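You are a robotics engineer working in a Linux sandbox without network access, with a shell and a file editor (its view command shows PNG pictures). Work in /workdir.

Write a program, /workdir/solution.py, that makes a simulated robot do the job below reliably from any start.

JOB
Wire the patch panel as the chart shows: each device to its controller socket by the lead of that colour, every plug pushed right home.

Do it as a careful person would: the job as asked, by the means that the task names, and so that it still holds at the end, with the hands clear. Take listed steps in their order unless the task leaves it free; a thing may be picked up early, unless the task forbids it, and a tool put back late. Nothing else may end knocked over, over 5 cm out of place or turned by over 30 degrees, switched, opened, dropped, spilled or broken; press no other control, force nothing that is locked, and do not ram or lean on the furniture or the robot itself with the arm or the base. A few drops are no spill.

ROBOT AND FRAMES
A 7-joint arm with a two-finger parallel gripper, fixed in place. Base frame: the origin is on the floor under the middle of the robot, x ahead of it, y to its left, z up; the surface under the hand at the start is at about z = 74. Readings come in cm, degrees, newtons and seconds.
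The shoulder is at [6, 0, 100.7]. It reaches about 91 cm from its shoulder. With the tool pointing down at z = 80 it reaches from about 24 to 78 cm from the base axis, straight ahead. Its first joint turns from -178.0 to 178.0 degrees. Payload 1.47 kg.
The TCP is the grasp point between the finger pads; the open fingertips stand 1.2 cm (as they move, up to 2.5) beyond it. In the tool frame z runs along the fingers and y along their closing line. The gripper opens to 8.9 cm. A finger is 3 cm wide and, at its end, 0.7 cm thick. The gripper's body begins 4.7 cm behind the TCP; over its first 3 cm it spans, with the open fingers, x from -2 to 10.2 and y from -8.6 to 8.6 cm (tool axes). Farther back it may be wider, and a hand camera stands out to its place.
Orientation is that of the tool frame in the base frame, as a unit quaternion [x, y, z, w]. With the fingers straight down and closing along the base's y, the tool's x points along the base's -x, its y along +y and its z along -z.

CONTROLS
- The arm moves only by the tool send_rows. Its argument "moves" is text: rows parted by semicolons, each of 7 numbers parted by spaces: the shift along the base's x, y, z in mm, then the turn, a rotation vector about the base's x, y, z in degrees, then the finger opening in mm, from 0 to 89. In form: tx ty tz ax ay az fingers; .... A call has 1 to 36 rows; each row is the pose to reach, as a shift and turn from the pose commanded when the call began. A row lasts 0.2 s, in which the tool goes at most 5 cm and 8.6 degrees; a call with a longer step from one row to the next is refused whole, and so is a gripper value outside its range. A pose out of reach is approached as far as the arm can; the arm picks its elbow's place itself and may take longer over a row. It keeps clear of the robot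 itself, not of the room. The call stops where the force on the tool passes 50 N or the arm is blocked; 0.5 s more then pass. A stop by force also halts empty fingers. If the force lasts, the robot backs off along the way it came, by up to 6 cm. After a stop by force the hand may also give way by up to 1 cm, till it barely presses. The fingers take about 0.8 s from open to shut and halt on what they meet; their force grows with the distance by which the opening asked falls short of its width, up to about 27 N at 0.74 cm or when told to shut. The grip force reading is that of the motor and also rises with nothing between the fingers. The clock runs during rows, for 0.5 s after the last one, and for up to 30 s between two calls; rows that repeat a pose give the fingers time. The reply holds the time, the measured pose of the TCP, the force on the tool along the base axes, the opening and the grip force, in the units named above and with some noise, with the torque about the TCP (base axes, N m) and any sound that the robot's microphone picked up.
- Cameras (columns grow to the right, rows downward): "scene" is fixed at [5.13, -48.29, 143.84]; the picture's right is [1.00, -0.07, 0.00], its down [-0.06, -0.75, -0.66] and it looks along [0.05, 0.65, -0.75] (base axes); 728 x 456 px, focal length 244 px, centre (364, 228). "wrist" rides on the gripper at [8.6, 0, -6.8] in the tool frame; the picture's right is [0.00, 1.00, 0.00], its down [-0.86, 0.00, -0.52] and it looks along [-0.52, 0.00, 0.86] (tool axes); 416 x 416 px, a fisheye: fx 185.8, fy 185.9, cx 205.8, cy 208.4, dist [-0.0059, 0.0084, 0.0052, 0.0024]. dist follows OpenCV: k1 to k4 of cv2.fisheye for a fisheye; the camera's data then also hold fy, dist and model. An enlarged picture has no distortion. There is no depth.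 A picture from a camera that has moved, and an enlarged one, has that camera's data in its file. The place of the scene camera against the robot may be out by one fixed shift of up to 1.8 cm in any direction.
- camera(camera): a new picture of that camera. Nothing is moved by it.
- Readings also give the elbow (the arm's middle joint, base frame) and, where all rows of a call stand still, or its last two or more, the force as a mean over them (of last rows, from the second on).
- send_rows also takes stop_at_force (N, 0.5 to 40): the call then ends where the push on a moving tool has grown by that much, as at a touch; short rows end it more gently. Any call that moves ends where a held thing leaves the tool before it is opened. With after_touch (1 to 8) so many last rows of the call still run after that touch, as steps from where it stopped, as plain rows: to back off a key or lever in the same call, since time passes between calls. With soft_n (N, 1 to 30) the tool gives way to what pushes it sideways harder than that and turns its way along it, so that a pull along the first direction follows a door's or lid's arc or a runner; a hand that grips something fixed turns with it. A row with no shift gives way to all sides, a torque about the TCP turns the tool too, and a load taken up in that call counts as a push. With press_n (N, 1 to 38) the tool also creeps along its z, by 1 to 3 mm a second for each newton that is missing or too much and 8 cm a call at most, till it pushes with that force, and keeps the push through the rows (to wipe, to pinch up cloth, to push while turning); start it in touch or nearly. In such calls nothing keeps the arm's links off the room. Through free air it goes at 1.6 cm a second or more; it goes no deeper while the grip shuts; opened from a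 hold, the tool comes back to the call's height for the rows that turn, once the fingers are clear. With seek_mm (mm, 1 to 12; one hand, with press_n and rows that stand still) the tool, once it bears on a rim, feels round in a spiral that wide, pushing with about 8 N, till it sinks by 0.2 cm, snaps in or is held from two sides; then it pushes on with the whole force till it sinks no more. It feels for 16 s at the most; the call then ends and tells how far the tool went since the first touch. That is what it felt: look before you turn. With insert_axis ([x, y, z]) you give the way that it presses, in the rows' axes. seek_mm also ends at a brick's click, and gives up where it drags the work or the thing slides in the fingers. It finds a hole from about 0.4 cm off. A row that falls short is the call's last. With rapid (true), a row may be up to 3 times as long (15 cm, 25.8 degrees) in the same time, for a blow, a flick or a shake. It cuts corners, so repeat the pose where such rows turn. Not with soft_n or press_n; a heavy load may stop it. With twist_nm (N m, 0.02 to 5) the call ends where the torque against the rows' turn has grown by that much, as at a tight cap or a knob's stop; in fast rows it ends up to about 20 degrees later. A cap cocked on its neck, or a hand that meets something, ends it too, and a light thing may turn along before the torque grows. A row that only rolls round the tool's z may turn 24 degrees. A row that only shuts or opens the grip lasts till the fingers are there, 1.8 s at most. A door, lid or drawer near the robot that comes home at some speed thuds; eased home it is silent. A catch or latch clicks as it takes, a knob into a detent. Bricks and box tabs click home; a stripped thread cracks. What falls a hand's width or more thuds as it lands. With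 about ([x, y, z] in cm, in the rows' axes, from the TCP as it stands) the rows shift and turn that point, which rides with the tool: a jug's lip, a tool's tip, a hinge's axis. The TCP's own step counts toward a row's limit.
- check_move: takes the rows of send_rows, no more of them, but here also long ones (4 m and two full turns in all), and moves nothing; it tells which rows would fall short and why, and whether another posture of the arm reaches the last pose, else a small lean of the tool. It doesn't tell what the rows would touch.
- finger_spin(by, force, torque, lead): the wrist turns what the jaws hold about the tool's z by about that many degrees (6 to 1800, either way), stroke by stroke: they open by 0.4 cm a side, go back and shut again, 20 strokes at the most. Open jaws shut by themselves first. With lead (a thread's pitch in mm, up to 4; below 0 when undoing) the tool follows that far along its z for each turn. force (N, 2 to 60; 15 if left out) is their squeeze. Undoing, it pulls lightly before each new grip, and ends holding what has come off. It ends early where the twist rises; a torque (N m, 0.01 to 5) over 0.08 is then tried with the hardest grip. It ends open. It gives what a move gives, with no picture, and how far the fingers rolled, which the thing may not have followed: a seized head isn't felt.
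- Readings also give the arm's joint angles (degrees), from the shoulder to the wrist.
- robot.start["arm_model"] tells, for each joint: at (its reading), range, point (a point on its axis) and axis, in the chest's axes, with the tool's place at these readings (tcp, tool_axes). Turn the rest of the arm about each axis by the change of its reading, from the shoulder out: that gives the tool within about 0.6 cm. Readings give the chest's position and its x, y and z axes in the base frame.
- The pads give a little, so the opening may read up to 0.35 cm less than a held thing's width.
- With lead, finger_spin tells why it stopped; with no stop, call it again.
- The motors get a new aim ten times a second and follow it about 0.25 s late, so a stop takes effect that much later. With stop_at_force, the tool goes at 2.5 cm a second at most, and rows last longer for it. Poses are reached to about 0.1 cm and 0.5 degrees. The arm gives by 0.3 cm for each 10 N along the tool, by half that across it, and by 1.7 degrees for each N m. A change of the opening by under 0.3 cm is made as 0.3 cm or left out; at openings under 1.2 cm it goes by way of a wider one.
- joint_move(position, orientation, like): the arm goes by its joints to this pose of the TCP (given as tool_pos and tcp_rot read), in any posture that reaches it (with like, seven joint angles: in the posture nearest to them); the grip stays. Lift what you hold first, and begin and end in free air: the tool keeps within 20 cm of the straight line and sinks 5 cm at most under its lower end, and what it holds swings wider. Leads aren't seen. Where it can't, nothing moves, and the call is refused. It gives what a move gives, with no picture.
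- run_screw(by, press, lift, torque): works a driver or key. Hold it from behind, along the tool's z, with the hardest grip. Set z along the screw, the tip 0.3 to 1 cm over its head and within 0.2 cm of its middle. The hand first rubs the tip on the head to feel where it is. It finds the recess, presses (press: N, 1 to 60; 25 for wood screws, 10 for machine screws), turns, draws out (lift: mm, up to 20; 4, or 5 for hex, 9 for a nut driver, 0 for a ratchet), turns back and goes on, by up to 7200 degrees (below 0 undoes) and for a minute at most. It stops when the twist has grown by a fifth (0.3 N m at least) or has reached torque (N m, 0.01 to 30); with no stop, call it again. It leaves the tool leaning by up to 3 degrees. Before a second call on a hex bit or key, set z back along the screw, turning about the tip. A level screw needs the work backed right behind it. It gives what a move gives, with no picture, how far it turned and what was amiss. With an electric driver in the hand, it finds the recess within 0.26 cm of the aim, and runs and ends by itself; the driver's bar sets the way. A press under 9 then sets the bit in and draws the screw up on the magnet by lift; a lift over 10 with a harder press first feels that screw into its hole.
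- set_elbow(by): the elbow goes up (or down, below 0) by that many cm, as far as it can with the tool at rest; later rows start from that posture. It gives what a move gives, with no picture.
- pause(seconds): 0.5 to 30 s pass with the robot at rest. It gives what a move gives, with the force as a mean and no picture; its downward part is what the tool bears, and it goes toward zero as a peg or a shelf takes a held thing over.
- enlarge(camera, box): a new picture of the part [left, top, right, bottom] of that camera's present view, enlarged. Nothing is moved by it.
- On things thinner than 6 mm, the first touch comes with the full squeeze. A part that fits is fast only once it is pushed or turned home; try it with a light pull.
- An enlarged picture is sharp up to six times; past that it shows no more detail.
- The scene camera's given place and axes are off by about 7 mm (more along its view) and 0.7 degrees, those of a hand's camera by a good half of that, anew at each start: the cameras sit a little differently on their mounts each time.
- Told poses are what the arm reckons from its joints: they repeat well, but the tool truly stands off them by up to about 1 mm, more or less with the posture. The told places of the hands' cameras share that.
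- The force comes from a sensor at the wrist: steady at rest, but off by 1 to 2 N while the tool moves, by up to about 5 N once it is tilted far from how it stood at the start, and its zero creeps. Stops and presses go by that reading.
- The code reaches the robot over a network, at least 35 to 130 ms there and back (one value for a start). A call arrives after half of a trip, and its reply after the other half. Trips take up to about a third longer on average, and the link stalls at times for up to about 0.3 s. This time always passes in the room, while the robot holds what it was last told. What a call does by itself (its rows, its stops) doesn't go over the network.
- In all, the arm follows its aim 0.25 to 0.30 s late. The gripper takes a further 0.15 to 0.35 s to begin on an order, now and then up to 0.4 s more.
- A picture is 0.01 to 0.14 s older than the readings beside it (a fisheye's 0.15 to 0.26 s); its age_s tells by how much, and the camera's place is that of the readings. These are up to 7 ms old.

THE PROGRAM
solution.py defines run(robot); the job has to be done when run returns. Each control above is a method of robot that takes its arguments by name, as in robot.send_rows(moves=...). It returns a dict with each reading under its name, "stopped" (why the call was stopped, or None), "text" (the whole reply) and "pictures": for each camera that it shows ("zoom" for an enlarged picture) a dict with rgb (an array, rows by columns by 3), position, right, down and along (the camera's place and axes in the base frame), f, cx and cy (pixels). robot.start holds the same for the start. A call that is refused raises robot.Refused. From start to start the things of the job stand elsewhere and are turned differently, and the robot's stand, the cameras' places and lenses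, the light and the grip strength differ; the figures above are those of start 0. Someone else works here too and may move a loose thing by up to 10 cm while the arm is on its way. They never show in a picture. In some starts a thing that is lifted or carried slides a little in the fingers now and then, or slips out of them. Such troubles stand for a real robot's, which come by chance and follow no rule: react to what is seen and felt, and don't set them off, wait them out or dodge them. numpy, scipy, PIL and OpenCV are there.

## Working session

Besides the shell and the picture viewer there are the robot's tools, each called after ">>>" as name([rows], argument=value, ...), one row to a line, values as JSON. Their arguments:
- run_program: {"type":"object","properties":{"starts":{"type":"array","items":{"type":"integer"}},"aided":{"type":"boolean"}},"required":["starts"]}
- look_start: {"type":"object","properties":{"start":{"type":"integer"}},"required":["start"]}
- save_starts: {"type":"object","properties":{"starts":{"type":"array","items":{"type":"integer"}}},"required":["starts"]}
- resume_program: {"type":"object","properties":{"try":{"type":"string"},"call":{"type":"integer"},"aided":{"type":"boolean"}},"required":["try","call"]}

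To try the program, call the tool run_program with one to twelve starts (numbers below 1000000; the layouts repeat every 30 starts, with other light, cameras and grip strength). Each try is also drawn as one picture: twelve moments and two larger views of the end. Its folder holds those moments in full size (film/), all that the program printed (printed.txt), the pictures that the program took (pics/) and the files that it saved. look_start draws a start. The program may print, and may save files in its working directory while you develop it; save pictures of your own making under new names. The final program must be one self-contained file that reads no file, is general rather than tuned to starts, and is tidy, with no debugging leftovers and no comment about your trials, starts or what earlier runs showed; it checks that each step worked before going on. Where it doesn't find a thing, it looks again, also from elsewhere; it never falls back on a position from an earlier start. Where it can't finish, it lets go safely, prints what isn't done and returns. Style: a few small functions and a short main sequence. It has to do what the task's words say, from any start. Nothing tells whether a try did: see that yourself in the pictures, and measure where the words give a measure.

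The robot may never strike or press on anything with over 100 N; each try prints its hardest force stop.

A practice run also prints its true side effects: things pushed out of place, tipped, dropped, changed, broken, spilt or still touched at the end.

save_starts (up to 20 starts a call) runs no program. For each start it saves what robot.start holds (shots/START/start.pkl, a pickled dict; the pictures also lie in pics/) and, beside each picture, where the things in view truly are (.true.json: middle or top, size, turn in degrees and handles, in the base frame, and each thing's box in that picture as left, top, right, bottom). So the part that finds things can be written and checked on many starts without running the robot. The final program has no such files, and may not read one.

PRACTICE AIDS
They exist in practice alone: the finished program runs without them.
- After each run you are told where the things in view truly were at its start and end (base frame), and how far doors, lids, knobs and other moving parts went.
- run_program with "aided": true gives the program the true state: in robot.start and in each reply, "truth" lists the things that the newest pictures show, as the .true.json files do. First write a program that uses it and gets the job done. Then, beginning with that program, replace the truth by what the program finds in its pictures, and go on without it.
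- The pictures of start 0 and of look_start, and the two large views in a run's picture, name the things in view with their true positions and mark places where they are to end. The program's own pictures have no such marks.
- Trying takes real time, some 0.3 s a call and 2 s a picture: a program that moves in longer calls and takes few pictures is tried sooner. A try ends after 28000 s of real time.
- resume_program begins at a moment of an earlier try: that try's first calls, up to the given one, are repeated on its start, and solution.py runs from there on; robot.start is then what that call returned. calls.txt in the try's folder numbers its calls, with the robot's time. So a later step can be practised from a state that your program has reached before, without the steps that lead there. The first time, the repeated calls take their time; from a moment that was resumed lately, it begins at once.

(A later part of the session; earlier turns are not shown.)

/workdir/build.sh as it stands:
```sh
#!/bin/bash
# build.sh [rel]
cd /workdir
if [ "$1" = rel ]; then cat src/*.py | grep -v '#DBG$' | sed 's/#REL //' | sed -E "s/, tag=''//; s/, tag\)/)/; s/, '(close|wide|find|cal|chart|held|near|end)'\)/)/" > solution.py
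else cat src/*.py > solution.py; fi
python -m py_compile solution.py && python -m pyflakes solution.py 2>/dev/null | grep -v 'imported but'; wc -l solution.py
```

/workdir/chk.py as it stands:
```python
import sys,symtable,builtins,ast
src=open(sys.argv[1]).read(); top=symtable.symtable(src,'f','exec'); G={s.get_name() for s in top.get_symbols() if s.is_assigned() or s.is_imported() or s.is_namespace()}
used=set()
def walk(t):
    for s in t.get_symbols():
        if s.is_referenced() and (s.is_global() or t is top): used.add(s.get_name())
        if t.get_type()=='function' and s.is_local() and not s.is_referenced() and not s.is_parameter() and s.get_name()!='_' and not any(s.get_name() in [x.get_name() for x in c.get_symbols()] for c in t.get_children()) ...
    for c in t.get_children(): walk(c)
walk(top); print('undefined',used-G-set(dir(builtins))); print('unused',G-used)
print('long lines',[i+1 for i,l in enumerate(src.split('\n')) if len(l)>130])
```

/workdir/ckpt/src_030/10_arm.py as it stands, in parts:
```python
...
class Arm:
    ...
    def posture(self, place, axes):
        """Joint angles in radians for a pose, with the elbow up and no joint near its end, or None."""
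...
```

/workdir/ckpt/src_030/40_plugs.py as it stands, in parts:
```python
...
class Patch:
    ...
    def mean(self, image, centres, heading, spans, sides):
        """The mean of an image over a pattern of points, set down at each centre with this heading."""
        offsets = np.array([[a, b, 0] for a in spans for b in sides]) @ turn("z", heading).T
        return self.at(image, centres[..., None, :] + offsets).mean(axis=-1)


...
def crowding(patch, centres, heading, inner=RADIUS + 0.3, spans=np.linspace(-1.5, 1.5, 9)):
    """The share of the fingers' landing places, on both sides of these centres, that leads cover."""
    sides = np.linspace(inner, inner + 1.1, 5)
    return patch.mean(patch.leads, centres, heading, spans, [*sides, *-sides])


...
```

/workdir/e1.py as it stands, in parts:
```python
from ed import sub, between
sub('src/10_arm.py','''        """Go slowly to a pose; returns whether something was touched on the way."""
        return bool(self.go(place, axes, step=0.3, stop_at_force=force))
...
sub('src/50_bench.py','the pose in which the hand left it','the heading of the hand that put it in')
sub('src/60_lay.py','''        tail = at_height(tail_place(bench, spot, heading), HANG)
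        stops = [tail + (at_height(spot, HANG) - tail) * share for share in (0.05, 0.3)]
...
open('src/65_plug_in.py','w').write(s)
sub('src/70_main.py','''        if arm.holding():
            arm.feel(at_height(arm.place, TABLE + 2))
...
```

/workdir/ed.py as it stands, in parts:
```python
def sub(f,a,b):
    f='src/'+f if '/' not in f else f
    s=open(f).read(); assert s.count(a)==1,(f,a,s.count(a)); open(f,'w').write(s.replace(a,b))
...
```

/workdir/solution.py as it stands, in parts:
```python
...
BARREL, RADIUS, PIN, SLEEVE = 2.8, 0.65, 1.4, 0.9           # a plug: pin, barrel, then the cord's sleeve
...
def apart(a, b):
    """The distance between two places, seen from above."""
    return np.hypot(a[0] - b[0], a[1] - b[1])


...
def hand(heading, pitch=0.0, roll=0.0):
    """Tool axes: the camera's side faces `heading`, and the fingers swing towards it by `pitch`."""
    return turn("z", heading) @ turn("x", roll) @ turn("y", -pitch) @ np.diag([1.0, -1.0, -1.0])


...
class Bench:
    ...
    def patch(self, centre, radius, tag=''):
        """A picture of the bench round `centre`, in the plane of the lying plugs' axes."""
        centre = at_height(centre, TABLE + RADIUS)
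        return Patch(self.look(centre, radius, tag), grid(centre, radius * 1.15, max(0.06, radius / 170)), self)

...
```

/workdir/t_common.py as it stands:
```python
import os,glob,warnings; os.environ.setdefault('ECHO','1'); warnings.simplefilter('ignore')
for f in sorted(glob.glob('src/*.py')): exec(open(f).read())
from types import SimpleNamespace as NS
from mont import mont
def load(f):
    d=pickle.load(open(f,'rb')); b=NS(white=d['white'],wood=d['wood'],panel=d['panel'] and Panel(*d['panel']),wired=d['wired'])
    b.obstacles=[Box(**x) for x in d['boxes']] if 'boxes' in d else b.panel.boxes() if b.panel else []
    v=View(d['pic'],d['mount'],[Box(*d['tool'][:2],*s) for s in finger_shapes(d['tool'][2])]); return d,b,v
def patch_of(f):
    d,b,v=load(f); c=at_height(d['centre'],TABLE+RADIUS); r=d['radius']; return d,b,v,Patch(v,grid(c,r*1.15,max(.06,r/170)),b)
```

```bash
cd /workdir && ./build.sh rel && python chk.py solution.py; grep -n "DBG\|#REL\|log(\|pickle\|open(\|debug\|tag\|truth\|os\.\|time\." solution.py; sed -n '/^class View/,/^# -* looking at the bench/p' solution.py | head -n 260
```

```text
1437 solution.py
unused local fit_panel slack
unused local fit_panel view
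unused local misfit model
unused local covered pieces
unused local covered joined
unused local spot_chart count
unused local spot_chart n
unused local spot_chart down
unused local read_chart label
unused local read_chart letter
unused local read_chart name
unused local label points
unused local run done
undefined set()
unused {'run'}
long lines [1360]
333:    return np.log(rgb.mean(axis=-1) + 8)
338:    logs = np.log(rgb + 8)
649:    inner, outer = (np.log(view.sample(points + normals * offset) + 12) for offset in (-0.025, 0.025))
class View:
    """A picture with its camera's geometry; `mount` corrects the camera's told place and axes."""

    def __init__(self, picture, mount=np.zeros(6), fingers=()):
        self.picture, self.fingers = picture, fingers
        self.rgb = np.asarray(picture["rgb"], np.float32)
        told = np.column_stack([picture["right"], picture["down"], picture["along"]])
        self.origin = np.asarray(picture["position"]) + told @ mount[:3]
        self.axes = told @ Rotation.from_rotvec(mount[3:], degrees=True).as_matrix()
        self.focal = np.array([picture["f"], picture.get("fy", picture["f"])])
        self.centre = np.array([picture["cx"], picture["cy"]]) - 0.5

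    def project(self, points):
        local = (np.asarray(points, float) - self.origin) @ self.axes
        side, depth = local[..., :2], local[..., 2:]
        if self.picture.get("dist") is None:
            return self.centre + self.focal * side / np.maximum(depth, 1e-3)
        reach = np.linalg.norm(side, axis=-1, keepdims=True) + 1e-9
        angle = np.arctan2(reach, depth)
        return self.centre + self.focal * side / reach * angle * np.polyval([*self.picture["dist"][::-1], 1], angle ** 2)

    def sample(self, points):
        """The colours seen at a grid of points, NaN outside the picture."""
        return cv2.remap(self.rgb, np.float32(self.project(points)), None, cv2.INTER_LINEAR, borderValue=(np.nan,) * 3)

    def hidden(self, points, boxes):
        return np.any([np.zeros(points.shape[:-1], bool), *(box.hides(self.origin, points) for box in boxes)], axis=0)


def log_grey(rgb):
    return np.log(rgb.mean(axis=-1) + 8)


def chroma(rgb):
    """Log red and log blue against green."""
    logs = np.log(rgb + 8)
    return logs[..., [0, 2]] - logs[..., 1:2]


def blurred(image, size):
    return cv2.GaussianBlur(np.float32(image), (0, 0), size)


def shifted(image, offset):
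    return cv2.warpAffine(image, np.float32([[1, 0, -offset[1]], [0, 1, -offset[0]]]), image.shape[::-1])


def disc(width):
    return cv2.getStructuringElement(cv2.MORPH_ELLIPSE, (round(width) | 1,) * 2)


# ---------------------------------------------------------------- the panel

SOCKETS = list(itertools.product(range(2), range(6)))       # (row, place from the left); row 0 is the controller


@dataclass
class Panel:
    origin: np.ndarray      # the middle of the controller row, on the panel's top
    yaw: float

    def point(self, back, left, up=0.0):
        return self.origin + turn("z", self.yaw) @ [back, left, up]

    def socket(self, row, place):
        return self.point(row * ROW_GAP, (2.5 - place) * PITCH)

    def box(self, low, high):
        return Box(self.origin, turn("z", self.yaw), low, high)

    def boxes(self):
        """The panel's body, the tabs that hold it down, its devices, and the next job's place to the right."""
        return [self.box((PANEL_FRONT, -PANEL_HALF, -PANEL_HEIGHT), (PANEL_BACK, PANEL_HALF, 0)),
                self.box((3.7, -PANEL_HALF - 2.2, -PANEL_HEIGHT), (6.6, PANEL_HALF + 2.2, 0.5 - PANEL_HEIGHT)),
                self.box((10.2, -13.8, 0), (13.8, 13.8, 3.1)),
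                self.box((4, -110, -PANEL_HEIGHT), (45, WORK_AREA[0][1] - 1, 24))]


def spot_panel(view, around):
    """The best match for a row of light rings in front of a row of dark ones, or None."""
    step = 0.2
    points = grid(np.array([*around[:2], TABLE + PANEL_HEIGHT]), 32, step)
    grey = np.nan_to_num(log_grey(view.sample(points)), nan=4.5)
    spots, shade = np.tanh((blurred(grey, 0.5 / step) - blurred(grey, 1 / step)) / 0.15), blurred(grey, 0.6 / step)
    best = (0, None)
    for yaw in range(-45, 46, 1):
        model = Panel(np.zeros(3), yaw)
        score = sum((1 - 2 * row) * shifted(spots, model.socket(row, place) / step) for row, place in SOCKETS)
        for left in np.arange(-2, 3) * PITCH:
            front, back = (shifted(shade, model.point(x, left) / step) for x in (0, ROW_GAP))
            score += np.clip(back - front, -0.6, 0.6)
        if score.max() > best[0]:
            best = (score.max(), Panel(points[np.unravel_index(score.argmax(), score.shape)], yaw))
    return best[1] if best[0] > 7 else None


def find_ring(view, centre, row, slack):
    """The middle of a socket's ring, within `slack` of `centre`, and the share of its rim that shows."""
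    step, radius, sign = 0.03, RING, 1 - 2 * row
    grey = log_grey(view.sample(grid(centre, radius + slack + 0.4, step)))
    if np.isnan(grey).mean() > 0.3:
        return centre, 0.0
    grey = blurred(np.where(np.isnan(grey), np.nanmean(grey), grey), 1.5) * sign
    ways = np.array([along(a)[:2] for a in range(0, 360, 6)])
    middle, edge = (len(grey) - 1) / 2, np.gradient(grey)
    votes = sum(shifted(np.clip(-edge[0] * w[0] - edge[1] * w[1], -0.03, 0.03), w * radius / step) for w in ways)
    votes[np.hypot(*(np.indices(votes.shape) - middle)) > slack / step] = -9
    spot = np.array(np.unravel_index(votes.argmax(), votes.shape), float)
    radii = (radius + np.linspace(-0.2, 0.2, 41)) / step
    profile = ndimage.map_coordinates(grey, spot[:, None, None] + ways.T[:, :, None] * radii, order=1)
    drop = ndimage.gaussian_filter1d(-np.gradient(profile, axis=1), 2, axis=1)
    rim, strong = spot + ways * radii[drop.argmax(axis=1), None], drop.max(axis=1) > 0.004
    misfit = lambda c: (np.linalg.norm(rim - c[:2], axis=1) - c[2]) * strong
    fit = least_squares(misfit, [*spot, radius / step], loss="cauchy", f_scale=0.7)
    return centre + [*(fit.x[:2] - middle) * step, 0], np.mean(strong & (np.abs(fit.fun) < 2))


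def fit_panel(pictures, panel, mount):
    """Fit the panel's place and the hand camera's mount to the rings in several pictures; None unless all show."""
    for slack in (1.2, 0.3):
        seen = []
        for picture in pictures:
            view = View(picture, mount)
            rings = {s: find_ring(view, panel.socket(*s), s[0], slack) for s in SOCKETS}
            seen.append({s: view.project(point) for s, (point, share) in rings.items() if share > 0.7})

        def misfit(x):
            model = Panel(x[:3], x[3])
            errors = [View(picture, x[4:]).project([model.socket(*s) for s in rings]) - list(rings.values())
                      for picture, rings in zip(pictures, seen) if rings]
            return np.concatenate([*(e.ravel() for e in errors), x[4:] * 2, [(x[2] - TABLE - PANEL_HEIGHT) * 50]])

        if any(sum(socket in rings for rings in seen) < 2 for socket in SOCKETS):
            return None
        fit = least_squares(misfit, [*panel.origin, panel.yaw, *mount], loss="soft_l1")
        panel, mount = Panel(fit.x[:3], fit.x[3]), fit.x[4:]
    return panel, mount


# ---------------------------------------------------------------- leads and plugs

HUES = {"red": (1.1, 0.1), "green": (-0.95, -0.5), "blue": (-0.45, 0.9), "yellow": (0.15, -1.2)}
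COLOURS = [*HUES, "white", "black"]


def smooth_mean(values, weights, size):
    overall = np.sum(values * weights) / (np.sum(weights) + 1e-6)
    return (blurred(values * weights, size) + 0.02 * overall) / (blurred(weights, size) + 0.02)


def narrow(match, step):
    """Drop what is too broad to be a lead."""
    solid = cv2.morphologyEx(np.uint8(match > 0.3), cv2.MORPH_OPEN, disc(3.4 / step))
    return np.float32(match * (1 - cv2.dilate(solid, disc(2.0 / step))))


@dataclass
class Plug:
    centre: np.ndarray      # the middle of the barrel
    axis: np.ndarray        # towards the pin
    colour: str
    score: float = 0.0

    @property
    def heading(self):
        return bearing(self.axis)


class Cord(Plug):
    """A straight piece of a lead's cord."""


class Patch:
    """A flat piece of a view, with how much each of its points looks like each lead."""

    def __init__(self, view, points, bench):
        self.origin, self.points = view.origin, points
        self.step = np.linalg.norm(points[0, 1] - points[0, 0])
        rgb = view.sample(points)
        fingers, fixtures = view.hidden(points, view.fingers), view.hidden(points, bench.obstacles)
        self.seen = ~np.isnan(rgb[..., 0]) & ~fingers
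        self.bare = self.seen & ~fixtures & bench.panel.box(*WORK_AREA).holds(points, 0)
        rgb = np.nan_to_num(rgb, nan=100.0)
        tint, grey = chroma(rgb) - bench.white, log_grey(rgb)
        wood = bench.wood - bench.white
        plain = self.bare & (np.linalg.norm(tint - wood, axis=-1) < 0.08)
        light = grey - smooth_mean(grey, plain, 1.5 / self.step)
        self.match = {}
        for colour, hue in HUES.items():
            way = np.array(hue) - wood
            ahead, aside = (tint - wood) @ unit(way), np.abs((tint - wood) @ unit([-way[1], way[0]]))
            self.match[colour] = ramp(ahead, 0.2, 0.5) * ramp(aside / np.maximum(ahead, 0.1), 0.6, 0.4) * self.seen
        dull = ramp(np.linalg.norm(tint, axis=-1), 0.4, 0.25) * self.bare
        neutral, black = dull * ramp(tint @ wood / (wood @ wood), 0.7, 0.3), np.float32(dull * ramp(light, -0.45, -0.85))
        gloss = cv2.morphologyEx(black, cv2.MORPH_CLOSE, disc(0.8 / self.step))
        halo = ndimage.maximum_filter(self.match["blue"], round(0.6 / self.step))
        self.match["black"] = np.maximum(black, gloss * neutral)
        self.match["white"] = neutral * ramp(light, -0.35, -0.1) * (1 - halo) * (1 - gloss)
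        self.match["blue"] *= np.where(self.bare, 1, ramp(tint[..., 1], 0.45, 0.6))
        self.match = {colour: narrow(match, self.step) for colour, match in self.match.items()}
        self.leads = np.max(list(self.match.values()), axis=0)
        strange = ~(plain | fingers | fixtures) & (self.leads < 0.3)
        self.strange = cv2.morphologyEx(np.float32(strange), cv2.MORPH_OPEN, disc(1.2 / self.step))

    def others(self, colour):
        return np.max([match for name, match in self.match.items() if name != colour], axis=0)

    def at(self, image, points):
        """The values of one of the patch's images at points of its plane."""
        base = self.points[0, 0]
        ways = np.column_stack([self.points[1, 0] - base, self.points[0, 1] - base]) / self.step ** 2
        return ndimage.map_coordinates(image, np.moveaxis((points - base) @ ways, -1, 0), np.float32, order=1)

    def mean(self, image, centres, heading, spans, sides):
        """The mean of an image over a pattern of points, set down at each centre with this heading."""
        offsets = np.array([[a, b, 0] for a in spans for b in sides]) @ turn("z", heading).T
        return self.at(image, centres[..., None, :] + offsets).mean(axis=-1)


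def plug_score(patch, colour, centres, heading):
    """How well plugs lying at these centres with this heading explain the patch, 1 at best."""
    mean = lambda spans, sides: patch.mean(patch.match[colour], centres, heading, spans, sides)
    barrel = mean(np.linspace(-1.15, 1.15, 6), (-0.42, -0.15, 0.15, 0.42))
    flanks = mean(np.linspace(-1.2, 1.2, 5), (-1.05, 1.05))
    nose, shoulders = mean((1.9, 2.3), (-0.45, 0.45)), mean((-2.0, -2.4), (-0.65, 0.65))
    cord, beyond = mean((-1.8, -2.2, -2.7, -3.1), (0,)), mean((3.0, 3.4), (0,))
    return 0.8 * barrel + 0.2 * cord - 0.5 * flanks - 0.2 * nose - 0.1 * shoulders - 0.1 * beyond


def spot_plugs(patch, colour):
    """The plugs of one colour that lie on the bare bench, best first."""
    thick = blurred(patch.match[colour] * patch.bare, 0.45 / patch.step)
    peaks = np.argwhere((thick == ndimage.maximum_filter(thick, round(1.2 / patch.step))) & (thick > 0.5))
    found = []
    for peak in sorted(map(tuple, peaks), key=lambda p: -thick[p])[:8]:
        centres = grid(patch.points[peak], 1.2, 0.2).reshape(-1, 3)
        scores = np.array([plug_score(patch, colour, centres, heading) for heading in range(0, 360, 10)])
        heading, spot = np.unravel_index(scores.argmax(), scores.shape)
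        found.append(Plug(centres[spot], along(10 * heading), colour, scores.max()))
    plugs = []
    for plug in sorted(found, key=lambda p: -p.score):
        if plug.score > 0.55 and all(apart(plug.centre, other.centre) > 1.25 for other in plugs):
            plugs.append(plug)
    return plugs


def outline(plug, origin, points):
    """How far outside the plug's barrel and sleeve the rays from `origin` through `points` pass."""
    rays = points - origin
    rays = rays / np.linalg.norm(rays, axis=-1, keepdims=True)
    cos, offset = rays @ plug.axis, origin - plug.centre
    sin = np.sqrt(np.maximum(1 - cos ** 2, 1e-4))
    side = np.abs(np.cross(rays, plug.axis) @ offset) / sin
    lengthwise = (offset @ plug.axis - cos * (rays @ offset)) / sin ** 2

    def cylinder(middle, length, radius):
        bulge = np.sqrt(np.maximum(radius ** 2 - side ** 2, 0)) * np.abs(cos)
        return np.maximum(side - radius, (np.abs(lengthwise - middle) - length / 2) * sin - bulge)

    return np.minimum(cylinder(0, BARREL, RADIUS), cylinder(-(BARREL + SLEEVE) / 2, SLEEVE, 0.3))
```

```bash
cd /workdir && sed -n '/^class View/,/^# -* looking at the bench/p' solution.py | tail -n +261; cat t_mock.py | head -60
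```

```text
def fit_plug(plug, patch):
    """Refine a lying plug's place and heading on a close view."""
    near = (patch.seen if plug.colour in HUES else patch.bare) & (outline(plug, patch.origin, patch.points) < 0.8)
    points, match = patch.points[near], patch.match[plug.colour][near]
    if len(points) < 200:
        raise Stuck(f"the {plug.colour} plug is hidden")
    model = lambda x: Plug(plug.centre + [*x[:2], 0], along(plug.heading + 20 * x[2]), plug.colour)
    misfit = lambda x, blur: ramp(outline(model(x), patch.origin, points), blur, -blur) - match
    x = np.zeros(3)
    for blur in (0.3, 0.08):
        x = least_squares(misfit, x, args=(blur,), loss="soft_l1", f_scale=0.3, max_nfev=25).x
    fitted = model(x)
    gaps = outline(fitted, patch.origin, points)
    fitted.score = match[gaps < -0.08].sum() / max(np.sum(gaps < -0.08), 1) - match[gaps > 0.15].mean()
    return fitted


def crowding(patch, centres, heading, inner=RADIUS + 0.3, spans=np.linspace(-1.5, 1.5, 9)):
    """The share of the fingers' landing places, on both sides of these centres, that leads cover."""
    sides = np.linspace(inner, inner + 1.1, 5)
    return patch.mean(patch.leads, centres, heading, spans, [*sides, *-sides])


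def covered(patch, colour):
    """Whether another lead lies across this one, and so cuts its picture in pieces."""
    own = cv2.morphologyEx(np.uint8(patch.match[colour] > 0.3), cv2.MORPH_CLOSE, disc(0.3 / patch.step))
    pieces, count = ndimage.label(own, np.ones((3, 3)))
    big = [n for n in range(1, count + 1) if np.sum(pieces == n) * patch.step ** 2 > 0.9]
    bridges = cv2.dilate(np.uint8(patch.others(colour) > 0.3), disc(0.5 / patch.step))
    joined, _ = ndimage.label(own | bridges & cv2.dilate(own, disc(1.8 / patch.step)), np.ones((3, 3)))
    return len({joined[pieces == n][0] for n in big}) < len(big)


def spot_cord(patch, colour, around, radius):
    """A straight piece of a lead's cord with room for the fingers on both sides, or None."""
    line = blurred(patch.match[colour], 0.12 / patch.step) * patch.bare
    centres = patch.points[(line > 0.5) & (np.linalg.norm(patch.points - around, axis=-1) < radius)]
    centres, best = centres[::len(centres) // 600 + 1], None
    for heading in range(0, 180, 10) if len(centres) else ():
        scores = (patch.mean(line, centres, heading, np.linspace(-1.6, 1.6, 7), (0,)) - 4 * crowding(patch, centres, heading, 0.6)
                  - 2 * patch.mean(1.0 - patch.bare, centres, heading, (-2, 0, 2), (-2.5, 2.5)))
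        if scores.max() > (best.score if best else 0.4):
            best = Cord(centres[scores.argmax()], along(heading), colour, scores.max())
    return best


# ---------------------------------------------------------------- the plug in the hand

PIN_OUTLINE = (0.55, 0.18), (0.85, 0.18), (1.15, 0.18), (1.26, 0.155), (1.34, 0.12)      # its radius along its length


@dataclass
class Held:
    """How a plug sits in the fingers, in the tool frame."""
    front: np.ndarray       # the middle of the barrel's front face
    axis: np.ndarray
    score: float = 0.0

    @property
    def tip(self):
        return self.front + self.axis * PIN

    @property
    def standoff(self):
        """How far the barrel stands out beyond the fingers."""
        return min((self.front - [x, 0, FINGER_TIP]) @ self.axis for x in (-FINGER_HALF, FINGER_HALF))

    def upright(self, point, heading):
        """The hand's pose in which the plug stands upright with its tip at `point`."""
        axes = hand(heading, LEVEL - 90)
        axes = Rotation.from_rotvec(np.cross(axes @ self.axis, -UP)).as_matrix() @ axes
        return point - axes @ self.tip, axes



def edge_strength(view, fronts, axes):
    """How clearly the barrel's front rim and the pin's outline show, for each of many poses of a plug."""
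    sight = unit(fronts - view.origin)
    side = unit(np.cross(sight, axes))
    near, onward = np.cross(side, axes), np.cross(side, sight)
    arc = lambda count: (np.cos(a) * near + np.sin(a) * side for a in np.linspace(-0.9, 0.9, count))
    edges = [*((fronts + way * RADIUS, onward) for way in arc(8)), *((fronts + axes * PIN + way * 0.1, onward) for way in arc(5)),
             *((fronts + axes * s + side * r * sign, side) for s, r in PIN_OUTLINE for sign in (-1, 1))]
    points, normals = (np.stack(column, axis=1) for column in zip(*edges))
    inner, outer = (np.log(view.sample(points + normals * offset) + 12) for offset in (-0.025, 0.025))
    return np.tanh(np.linalg.norm(np.nan_to_num(outer - inner), axis=-1) / 0.35).mean(axis=-1)


def fit_held(view, arm, held, tilt=0.0):
    """Fit a held plug to a picture: how far it has slid and swerved, and how it dips, by up to `tilt` radians.

    It dips as it lay on the bench: a plug that points up rests on the rear of its barrel.
    """
    best, sideways = np.zeros(4), np.array([0, 1, 0])
    down = np.cross(held.axis, sideways)
    for spans, counts in (((0.6, 0.35, 0.15, tilt), (25, 15, 7, 11)), ((0.04, 0.04, 0.04, tilt / 8), (7,) * 4)):
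        x = best + np.array(list(itertools.product(*(np.unique(np.linspace(-s, s, n)) for s, n in zip(spans, counts)))))
        fronts = held.front + x[:, :1] * held.axis + x[:, 1:2] * sideways + np.minimum(x[:, 3:], 0) * BARREL * down
        axes = unit(held.axis + x[:, 2:3] * sideways + x[:, 3:] * down)
        scores = edge_strength(view, arm.place + fronts @ arm.axes.T, axes @ arm.axes.T)
        n = np.argmax(scores - np.abs(x) @ [0.2, 0.3, 0.5, 0.2])
        best = x[n]
    return Held(fronts[n], axes[n], scores[n])


# ---------------------------------------------------------------- the chart

CHART_LEAN, CHART_HALF, CHART_HEIGHT = 30.0, 21.0, 30.0
CHART_ROWS = 22.3 - 4.08 * np.arange(6)     # how far up its face the drawn leads are
DRAWN_MIDDLE, DRAWN_LENGTH = 3.5, 22.0


def chart_axes(yaw):
    """Down the chart's face, to its right, and out of it."""
    return turn("z", yaw) @ turn("y", CHART_LEAN) @ np.array([[0, 0, -1.0], [0, -1, 0], [-1, 0, 0]])


def spot_chart(patch):
    """The middle of the chart's foot and its yaw, from the leads drawn on it; None if they do not show."""
    middles, yaws = [], []
    for colour in HUES:
        pieces, count = ndimage.label(patch.match[colour] > 0.4)
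        for n, (rows, columns) in enumerate(ndimage.find_objects(pieces), 1):
            height, width = (rows.stop - rows.start) * patch.step, (columns.stop - columns.start) * patch.step
            if 0.7 < width / DRAWN_LENGTH < 1.4 and height < 0.4 * width:
                ends = [patch.points[:, column][pieces[:, column] == n].mean(axis=0)
                        for column in (columns.start + 2, columns.stop - 3)]
                left, right = ((end - patch.origin) / (patch.origin[2] - end[2]) for end in ends)
                drop = (DRAWN_LENGTH - 5 * patch.step) / np.linalg.norm(left - right)
                middles.append(patch.origin + drop * (left + right) / 2)
                yaws.append(bearing(left - right) - 90)
    if len(yaws) < 2:
        return None
    down, right, _ = chart_axes(np.median(yaws)).T
    feet = [middle + down * (TABLE - middle[2]) / down[2] - right * DRAWN_MIDDLE for middle in middles]
    return np.median(feet, axis=0), np.median(yaws)


def lettering(rgb):
    """Dark print on a light ground as ink from 0 to 1, cut to the print's own box."""
    grey = log_grey(np.nan_to_num(rgb, nan=np.nanmax(rgb)))
    ink = np.float32(ramp(grey, np.percentile(grey, 75), np.percentile(grey, 2)))
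    marks, _ = ndimage.label(ink > 0.5)
    rows, columns = np.nonzero(np.isin(marks, marks[len(marks) // 2]) & (marks > 0))
    return ink[rows.min():rows.max() + 1, columns.min():columns.max() + 1] if len(rows) > 50 else ink


def likeness(ink, scale, label):
    """The best correlation of a piece of print, at about this scale, with a label on the panel."""
    sized = (cv2.resize(ink, None, fx=scale * k, fy=scale * k, interpolation=cv2.INTER_AREA) for k in (0.96, 1, 1.04))
    padded = (cv2.copyMakeBorder(image, 3, 3, 3, 3, cv2.BORDER_CONSTANT) for image in sized)
    fitting = [image for image in padded if np.all(np.less_equal(image.shape, label.shape))]
    return max((cv2.matchTemplate(label, image, cv2.TM_CCOEFF_NORMED).max() for image in fitting), default=0)


def read_chart(view, foot, yaw, panel, panel_views, white):
    """Each colour's (controller socket, device socket), by matching the chart's print with the panel's, if it does."""
    step, axes, upright = 0.05, chart_axes(yaw), turn("z", panel.yaw + 180)
    piece = lambda up, right, half: view.sample(grid(foot + axes @ [-up, right, 0], half, step, axes))

    def label(back, place, half, sign):
        points = grid(panel.point(back, (2.5 - place) * PITCH), half, step, upright)
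        return np.float32(sign * np.ma.median(np.ma.masked_invalid([log_grey(v.sample(points)) for v in panel_views]), 0))

    names = [label(4.9, place, (1.1, 2.7), -1) for place in range(6)]
    letters = [label(-2.75, place, (1.6, 1.8), 1) for place in range(6)]
    by_letter, by_name, by_colour = [], [], []
    for up in CHART_ROWS:
        letter, name = lettering(piece(up + 0.7, 17.6, (2.0, 2.4))), lettering(piece(up + 0.9, -14.3, (1.9, 6.1)))
        by_letter.append([likeness(letter, 2.15 / step / letter.shape[0], other) for other in letters])
        by_name.append([likeness(name, 4.2 / step / name.shape[1], other) for other in names])
        drawn = np.nanmedian([piece(up, DRAWN_MIDDLE + end, (0.3, 0.6)) for end in (-9.7, 9.7)], axis=(0, 1, 2))
        paper = np.nanpercentile(piece(up, DRAWN_MIDDLE, (2, 12)), 75, axis=(0, 1))
        look = np.r_[chroma(drawn) - white, log_grey(drawn) - log_grey(paper)]
        looks = [*([*hue, look[2]] for hue in HUES.values()), (0, 0, 0), (0, 0, -1.4)]
        by_colour.append(1 - np.linalg.norm(look - looks, axis=1) / 2)
    tables = np.nan_to_num([by_letter, by_name, by_colour])
    choices = [linear_sum_assignment(-table)[1] for table in tables]
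    if any(table[range(6), choice].min() < 0.4 for table, choice in zip(tables, choices)):
        return {}
    return {COLOURS[colour]: ((0, int(letter)), (1, int(name))) for letter, name, colour in zip(*choices)}


# ---------------------------------------------------------------- looking at the bench
exec(open('t_common.py').read().replace("'1'","''"))
r='029_start80'
st=pickle.load(open(f'runs/{r}/start.pkl','rb')); d,b0,v=load(sorted(glob.glob(f'runs/{r}/v*_near.pkl'))[-1])
class R:
    start=st; Refused=RuntimeError; p=np.array(st['tool_pos'],float); q=Rotation.from_quat(st['tcp_rot']); j=st['joint angles']; w=2.4; n=0
    def rep(s): return {**st,'tool_pos':s.p.copy(),'tcp_rot':s.q.as_quat(),'gripper_width':s.w,'joint angles':s.j,'stopped':None}
    def send_rows(s,moves,**k):
        m=np.array([[float(x) for x in row.split()] for row in moves.split(';')]); s.n+=len(m)
        assert len(m)<=36 and np.linalg.norm(np.diff(np.vstack([np.zeros(7),m]),axis=0)[:,:3],axis=1).max()<50
        s.p=s.p+m[-1,:3]/10; s.q=Rotation.from_rotvec(m[-1,3:6],degrees=True)*s.q; s.w=max(m[-1,6]/10,.3); return s.rep()
    def joint_move(s,position,orientation,like): s.p=np.array(position); s.q=Rotation.from_quat(orientation); s.j=like; return s.rep()
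b=Bench(R()); b.panel=b0.panel; b.update(*b0.obstacles[:5]); b.look=lambda *a:None; debug_scene=lambda *a:None
log=lambda *a: print(*a) if a[0] in('CLEAR','TOWED') else None
clear_socket(b,(1,3)); clear_socket(b,(0,2)); print(b.robot.n)
```

```bash
cd /workdir && sed -n 1360p solution.py; awk 'length>125{print FILENAME": "FNR": "length}' solution.py; python - <<'E'
import re
s=open('solution.py').read()
print([s[:m.start()].count('\n') for m in re.finditer(r'\n\n\n\n',s)], repr(s[-80:]))
E
for r in runs/029_* runs/030_*; do echo -n "$(basename $r | cut -c10-):$(grep '^   \.' $r/log.txt | tail -n1 | awk '{print int($2)}')/$(grep -c STUCK $r/log.txt) "; done; echo; tail -c 200 src/42_held.py; head -c 100 src/42_held.py; grep -n -A4 "return point - axes @ self.tip" src/42_held.py; nproc
```

```text
        places = [anchor + [-14, np.clip((bench.tail - anchor)[1], -14, 14), 0], *sorted(places[:3], key=lambda p: apart(p, anchor))]
solution.py: 225: 127
solution.py: 604: 130
solution.py: 646: 130
solution.py: 1025: 128
solution.py: 1360: 133
[635] 'olour not in done]}")\n    with suppress(*TROUBLE):\n        bench.arm.withdraw()\n'
74:1333/0 75:3184/6 76:1414/0 77:1543/0 79:3406/8 80:1655/0 81:1351/0 82:1452/0 83:1401/0 84:1629/0 85:1837/2 86:1304/0 101:1783/0 102:1341/0 105:2646/7 109:1660/1 65:1350/0 66:1773/1 69:1390/0 87:1277/0 88:1369/0 89:1770/1 90:2760/10 91:1730/1 
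trength(view, arm.place + fronts @ arm.axes.T, axes @ arm.axes.T)
        n = np.argmax(scores - np.abs(x) @ [0.2, 0.3, 0.5, 0.2])
        best = x[n]
    return Held(fronts[n], axes[n], scores[n])


# ---------------------------------------------------------------- the plug in the hand

PIN_OUTLINE26:        return point - axes @ self.tip, axes
27-
28-    def __str__(self):  #DBG
29-        a = hand(0, LEVEL) @ self.axis; return f'<off{self.standoff:.2f} y{self.tip[1]:.2f} p{-np.degrees(np.arcsin(a[2])):.0f} w{np.degrees(np.arcsin(a[1])):.0f} sc{self.score:.2f}>'  #DBG
30-
2
```

```bash
cd /workdir && for n in 225 604 646 1025; do sed -n "$n,$((n+1))p" solution.py; done; python - <<'E'
from ed import sub
sub('src/42_held.py',"""        return point - axes @ self.tip, axes

    def __str__""","""        return point - axes @ self.tip, axes
    def __str__""")
sub('src/70_main.py',"""        places = [anchor + [-14, np.clip((bench.tail - anchor)[1], -14, 14), 0], *sorted(places[:3], key=lambda p: apart(p, anchor))]
""","""        expected = anchor + [-14, np.clip((bench.tail - anchor)[1], -14, 14), 0]
        places = [expected, *sorted(places[:3], key=lambda place: apart(place, anchor))]
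""")
E
```

```text
            if np.linalg.norm(self.place - places[-1]) > 2 or Rotation.from_matrix(turns[-1] @ self.axes.T).magnitude() > 0.12:
                return "the arm fell short"
        scores = (patch.mean(line, centres, heading, np.linspace(-1.6, 1.6, 7), (0,)) - 4 * crowding(patch, centres, heading, 0.6)
                  - 2 * patch.mean(1.0 - patch.bare, centres, heading, (-2, 0, 2), (-2.5, 2.5)))
    edges = [*((fronts + way * RADIUS, onward) for way in arc(8)), *((fronts + axes * PIN + way * 0.1, onward) for way in arc(5)),
             *((fronts + axes * s + side * r * sign, side) for s, r in PIN_OUTLINE for sign in (-1, 1))]
        stops = [next((top for top in lifted if arm.posture(top, hand(first + swing / 2)) is not None), tail), tail + 0.3 * run]
    else:
```

```bash
cd /workdir && python - <<'E'
from ed import sub
sub('src/10_arm.py',"""            if np.linalg.norm(self.place - places[-1]) > 2 or Rotation.from_matrix(turns[-1] @ self.axes.T).magnitude() > 0.12:
""","""            askew = Rotation.from_matrix(turns[-1] @ self.axes.T).magnitude()
            if np.linalg.norm(self.place - places[-1]) > 2 or askew > 0.12:
""")
sub('src/40_plugs.py',"""        scores = (patch.mean(line, centres, heading, np.linspace(-1.6, 1.6, 7), (0,)) - 4 * crowding(patch, centres, heading, 0.6)
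""","""        scores = (patch.mean(line, centres, heading, np.linspace(-1.6, 1.6, 7), (0,))
                  - 4 * crowding(patch, centres, heading, 0.6)
""")
sub('src/42_held.py',"""    edges = [*((fronts + way * RADIUS, onward) for way in arc(8)), *((fronts + axes * PIN + way * 0.1, onward) for way in arc(5)),
""","""    edges = [*((fronts + way * RADIUS, onward) for way in arc(8)),
             *((fronts + axes * PIN + way * 0.1, onward) for way in arc(5)),
""")
sub('src/60_lay.py',"""        stops = [next((top for top in lifted if arm.posture(top, hand(first + swing / 2)) is not None), tail), tail + 0.3 * run]
""","""        reached = (top for top in lifted if arm.posture(top, hand(first + swing / 2)) is not None)
        stops = [next(reached, tail), tail + 0.3 * run]
""")
E
./build.sh && python t_mock.py; ./build.sh rel && python chk.py solution.py | tail -n 3; cat ckpt/src_030/*.py > /tmp/a.py; cat src/*.py > /tmp/b.py; diff /tmp/a.py /tmp/b.py; python - <<'E'
import re
s=open('/workdir/solution.py').read()
print([s[:m.start()].count('\n') for m in re.finditer(r'\n\n\n\n',s)])
E
grep -n "\.look(\|\.patch(\|def look\|def patch" solution.py
```

```text
1509 solution.py
CLEAR 130 [ 0.   0.  -0.5] [0.0, 0.0, 0.0]
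TOWED 0.3 [ 9.71 -2.39  6.  ] [0.0, 0.0, 0.0]
CLEAR -130 [ 0.   0.  -0.5] [0.0, 0.0, 0.0]
TOWED 0.3 [ 8.74 -4.85  6.  ] [0.0, 0.0, 0.0]
CLEAR -130 [ 0.   0.  -0.5] [0.0, 0.0, 0.0]
TOWED 0.3 [9.08 4.18 6.  ] [0.0, 0.0, 0.0]
CLEAR 130 [ 0.   0.  -0.5] [0.0, 0.0, 0.0]
TOWED 0.3 [9.71 2.38 6.  ] [0.0, 0.0, 0.0]
CLEAR 130 [ 0.   0.  -0.5] [0.0, 0.0, 0.0]
TOWED 0.3 [-8.98 -4.4   6.  ] [0.0, 0.0, 0.0]
CLEAR -130 [ 0.   0.  -0.5] [0.0, 0.0, 0.0]
TOWED 0.3 [-8.67  4.98  6.  ] [0.0, 0.0, 0.0]
CLEAR -130 [ 0.   0.  -0.5] [0.0, 0.0, 0.0]
TOWED 0.3 [-8.83  4.7   6.  ] [0.0, 0.0, 0.0]
CLEAR 130 [ 0.   0.  -0.5] [0.0, 0.0, 0.0]
TOWED 0.3 [-9.43  3.34  6.  ] [0.0, 0.0, 0.0]
880
1441 solution.py
undefined set()
unused {'run'}
long lines []
233c233,234
<             if np.linalg.norm(self.place - places[-1]) > 2 or Rotation.from_matrix(turns[-1] @ self.axes.T).magnitude() > 0.12:
---
>             askew = Rotation.from_matrix(turns[-1] @ self.axes.T).magnitude()
>             if np.linalg.norm(self.place - places[-1]) > 2 or askew > 0.12:
617c618,619
<         scores = (patch.mean(line, centres, heading, np.linspace(-1.6, 1.6, 7), (0,)) - 4 * crowding(patch, centres, heading, 0.6)
---
>         scores = (patch.mean(line, centres, heading, np.linspace(-1.6, 1.6, 7), (0,))
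>                   - 4 * crowding(patch, centres, heading, 0.6)
650d651
< 
661c662,663
<     edges = [*((fronts + way * RADIUS, onward) for way in arc(8)), *((fronts + axes * PIN + way * 0.1, onward) for way in arc(5)),
---
>     edges = [*((fronts + way * RADIUS, onward) for way in arc(8)),
>              *((fronts + axes * PIN + way * 0.1, onward) for way in arc(5)),
1055c1057,1058
<         stops = [next((top for top in lifted if arm.posture(top, hand(first + swing / 2)) is not None), tail), tail + 0.3 * run]
---
>         reached = (top for top in lifted if arm.posture(top, hand(first + swing / 2)) is not None)
>         stops = [next(reached, tail), tail + 0.3 * run]
1085c1088,1093
<     plug, patch = find_again(bench, Plug(spot, along(heading), thing.colour), 7)
---
>     expected = Plug(spot, along(heading), thing.colour)
>     try:
>         plug, patch = find_again(bench, expected, 7)
>     except Stuck:
>         bench.hover(spot, 22)
>         plug, patch = find_again(bench, expected, 15)
1110c1118,1119
<     heading = level_heading(bench.arm, plug.centre, plug.heading) if crowded < 0.08 + 0.02 * bench.setbacks else None
---
>     roomy = crowded < 0.08 + 0.03 * (bench.setbacks + sum(bench.laid.values()))
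>     heading = level_heading(bench.arm, plug.centre, plug.heading) if roomy else None
1405c1414,1415
<         places = [anchor + [-14, np.clip((bench.tail - anchor)[1], -14, 14), 0], *sorted(places[:3], key=lambda p: apart(p, anchor))]
---
>         expected = anchor + [-14, np.clip((bench.tail - anchor)[1], -14, 14), 0]
>         places = [expected, *sorted(places[:3], key=lambda place: apart(place, anchor))]
[]
787:    def look(self, centre, radius):
798:    def patch(self, centre, radius):
801:        return Patch(self.look(centre, radius), grid(centre, radius * 1.15, max(0.06, radius / 170)), self)
815:        self.scans = [self.patch(centre, radius), *self.scans[:2]]
823:            panel = spot_panel(self.look(around, 30), around)
830:                pictures.append(self.look(middle, 15).picture)
850:                view = self.look(middle, radius)
877:            view = self.look(self.panel.point(ROW_GAP / 2, 0, 1), 16)
898:    patch = bench.patch(thing.centre, radius)
1112:            held = fit_held(bench.look(front, 3), arm, lying, tilt=0.42)
1160:def look_at_pin(bench, held, target):
1162:    seen = fit_held(bench.look(target + UP * 0.7, 3), bench.arm, held)
```

```bash
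cd /workdir && mkdir -p ckpt/src_032 && cp src/*.py ckpt/src_032/ && cp solution.py ckpt/release_032.py
```

```text
(no output)
```

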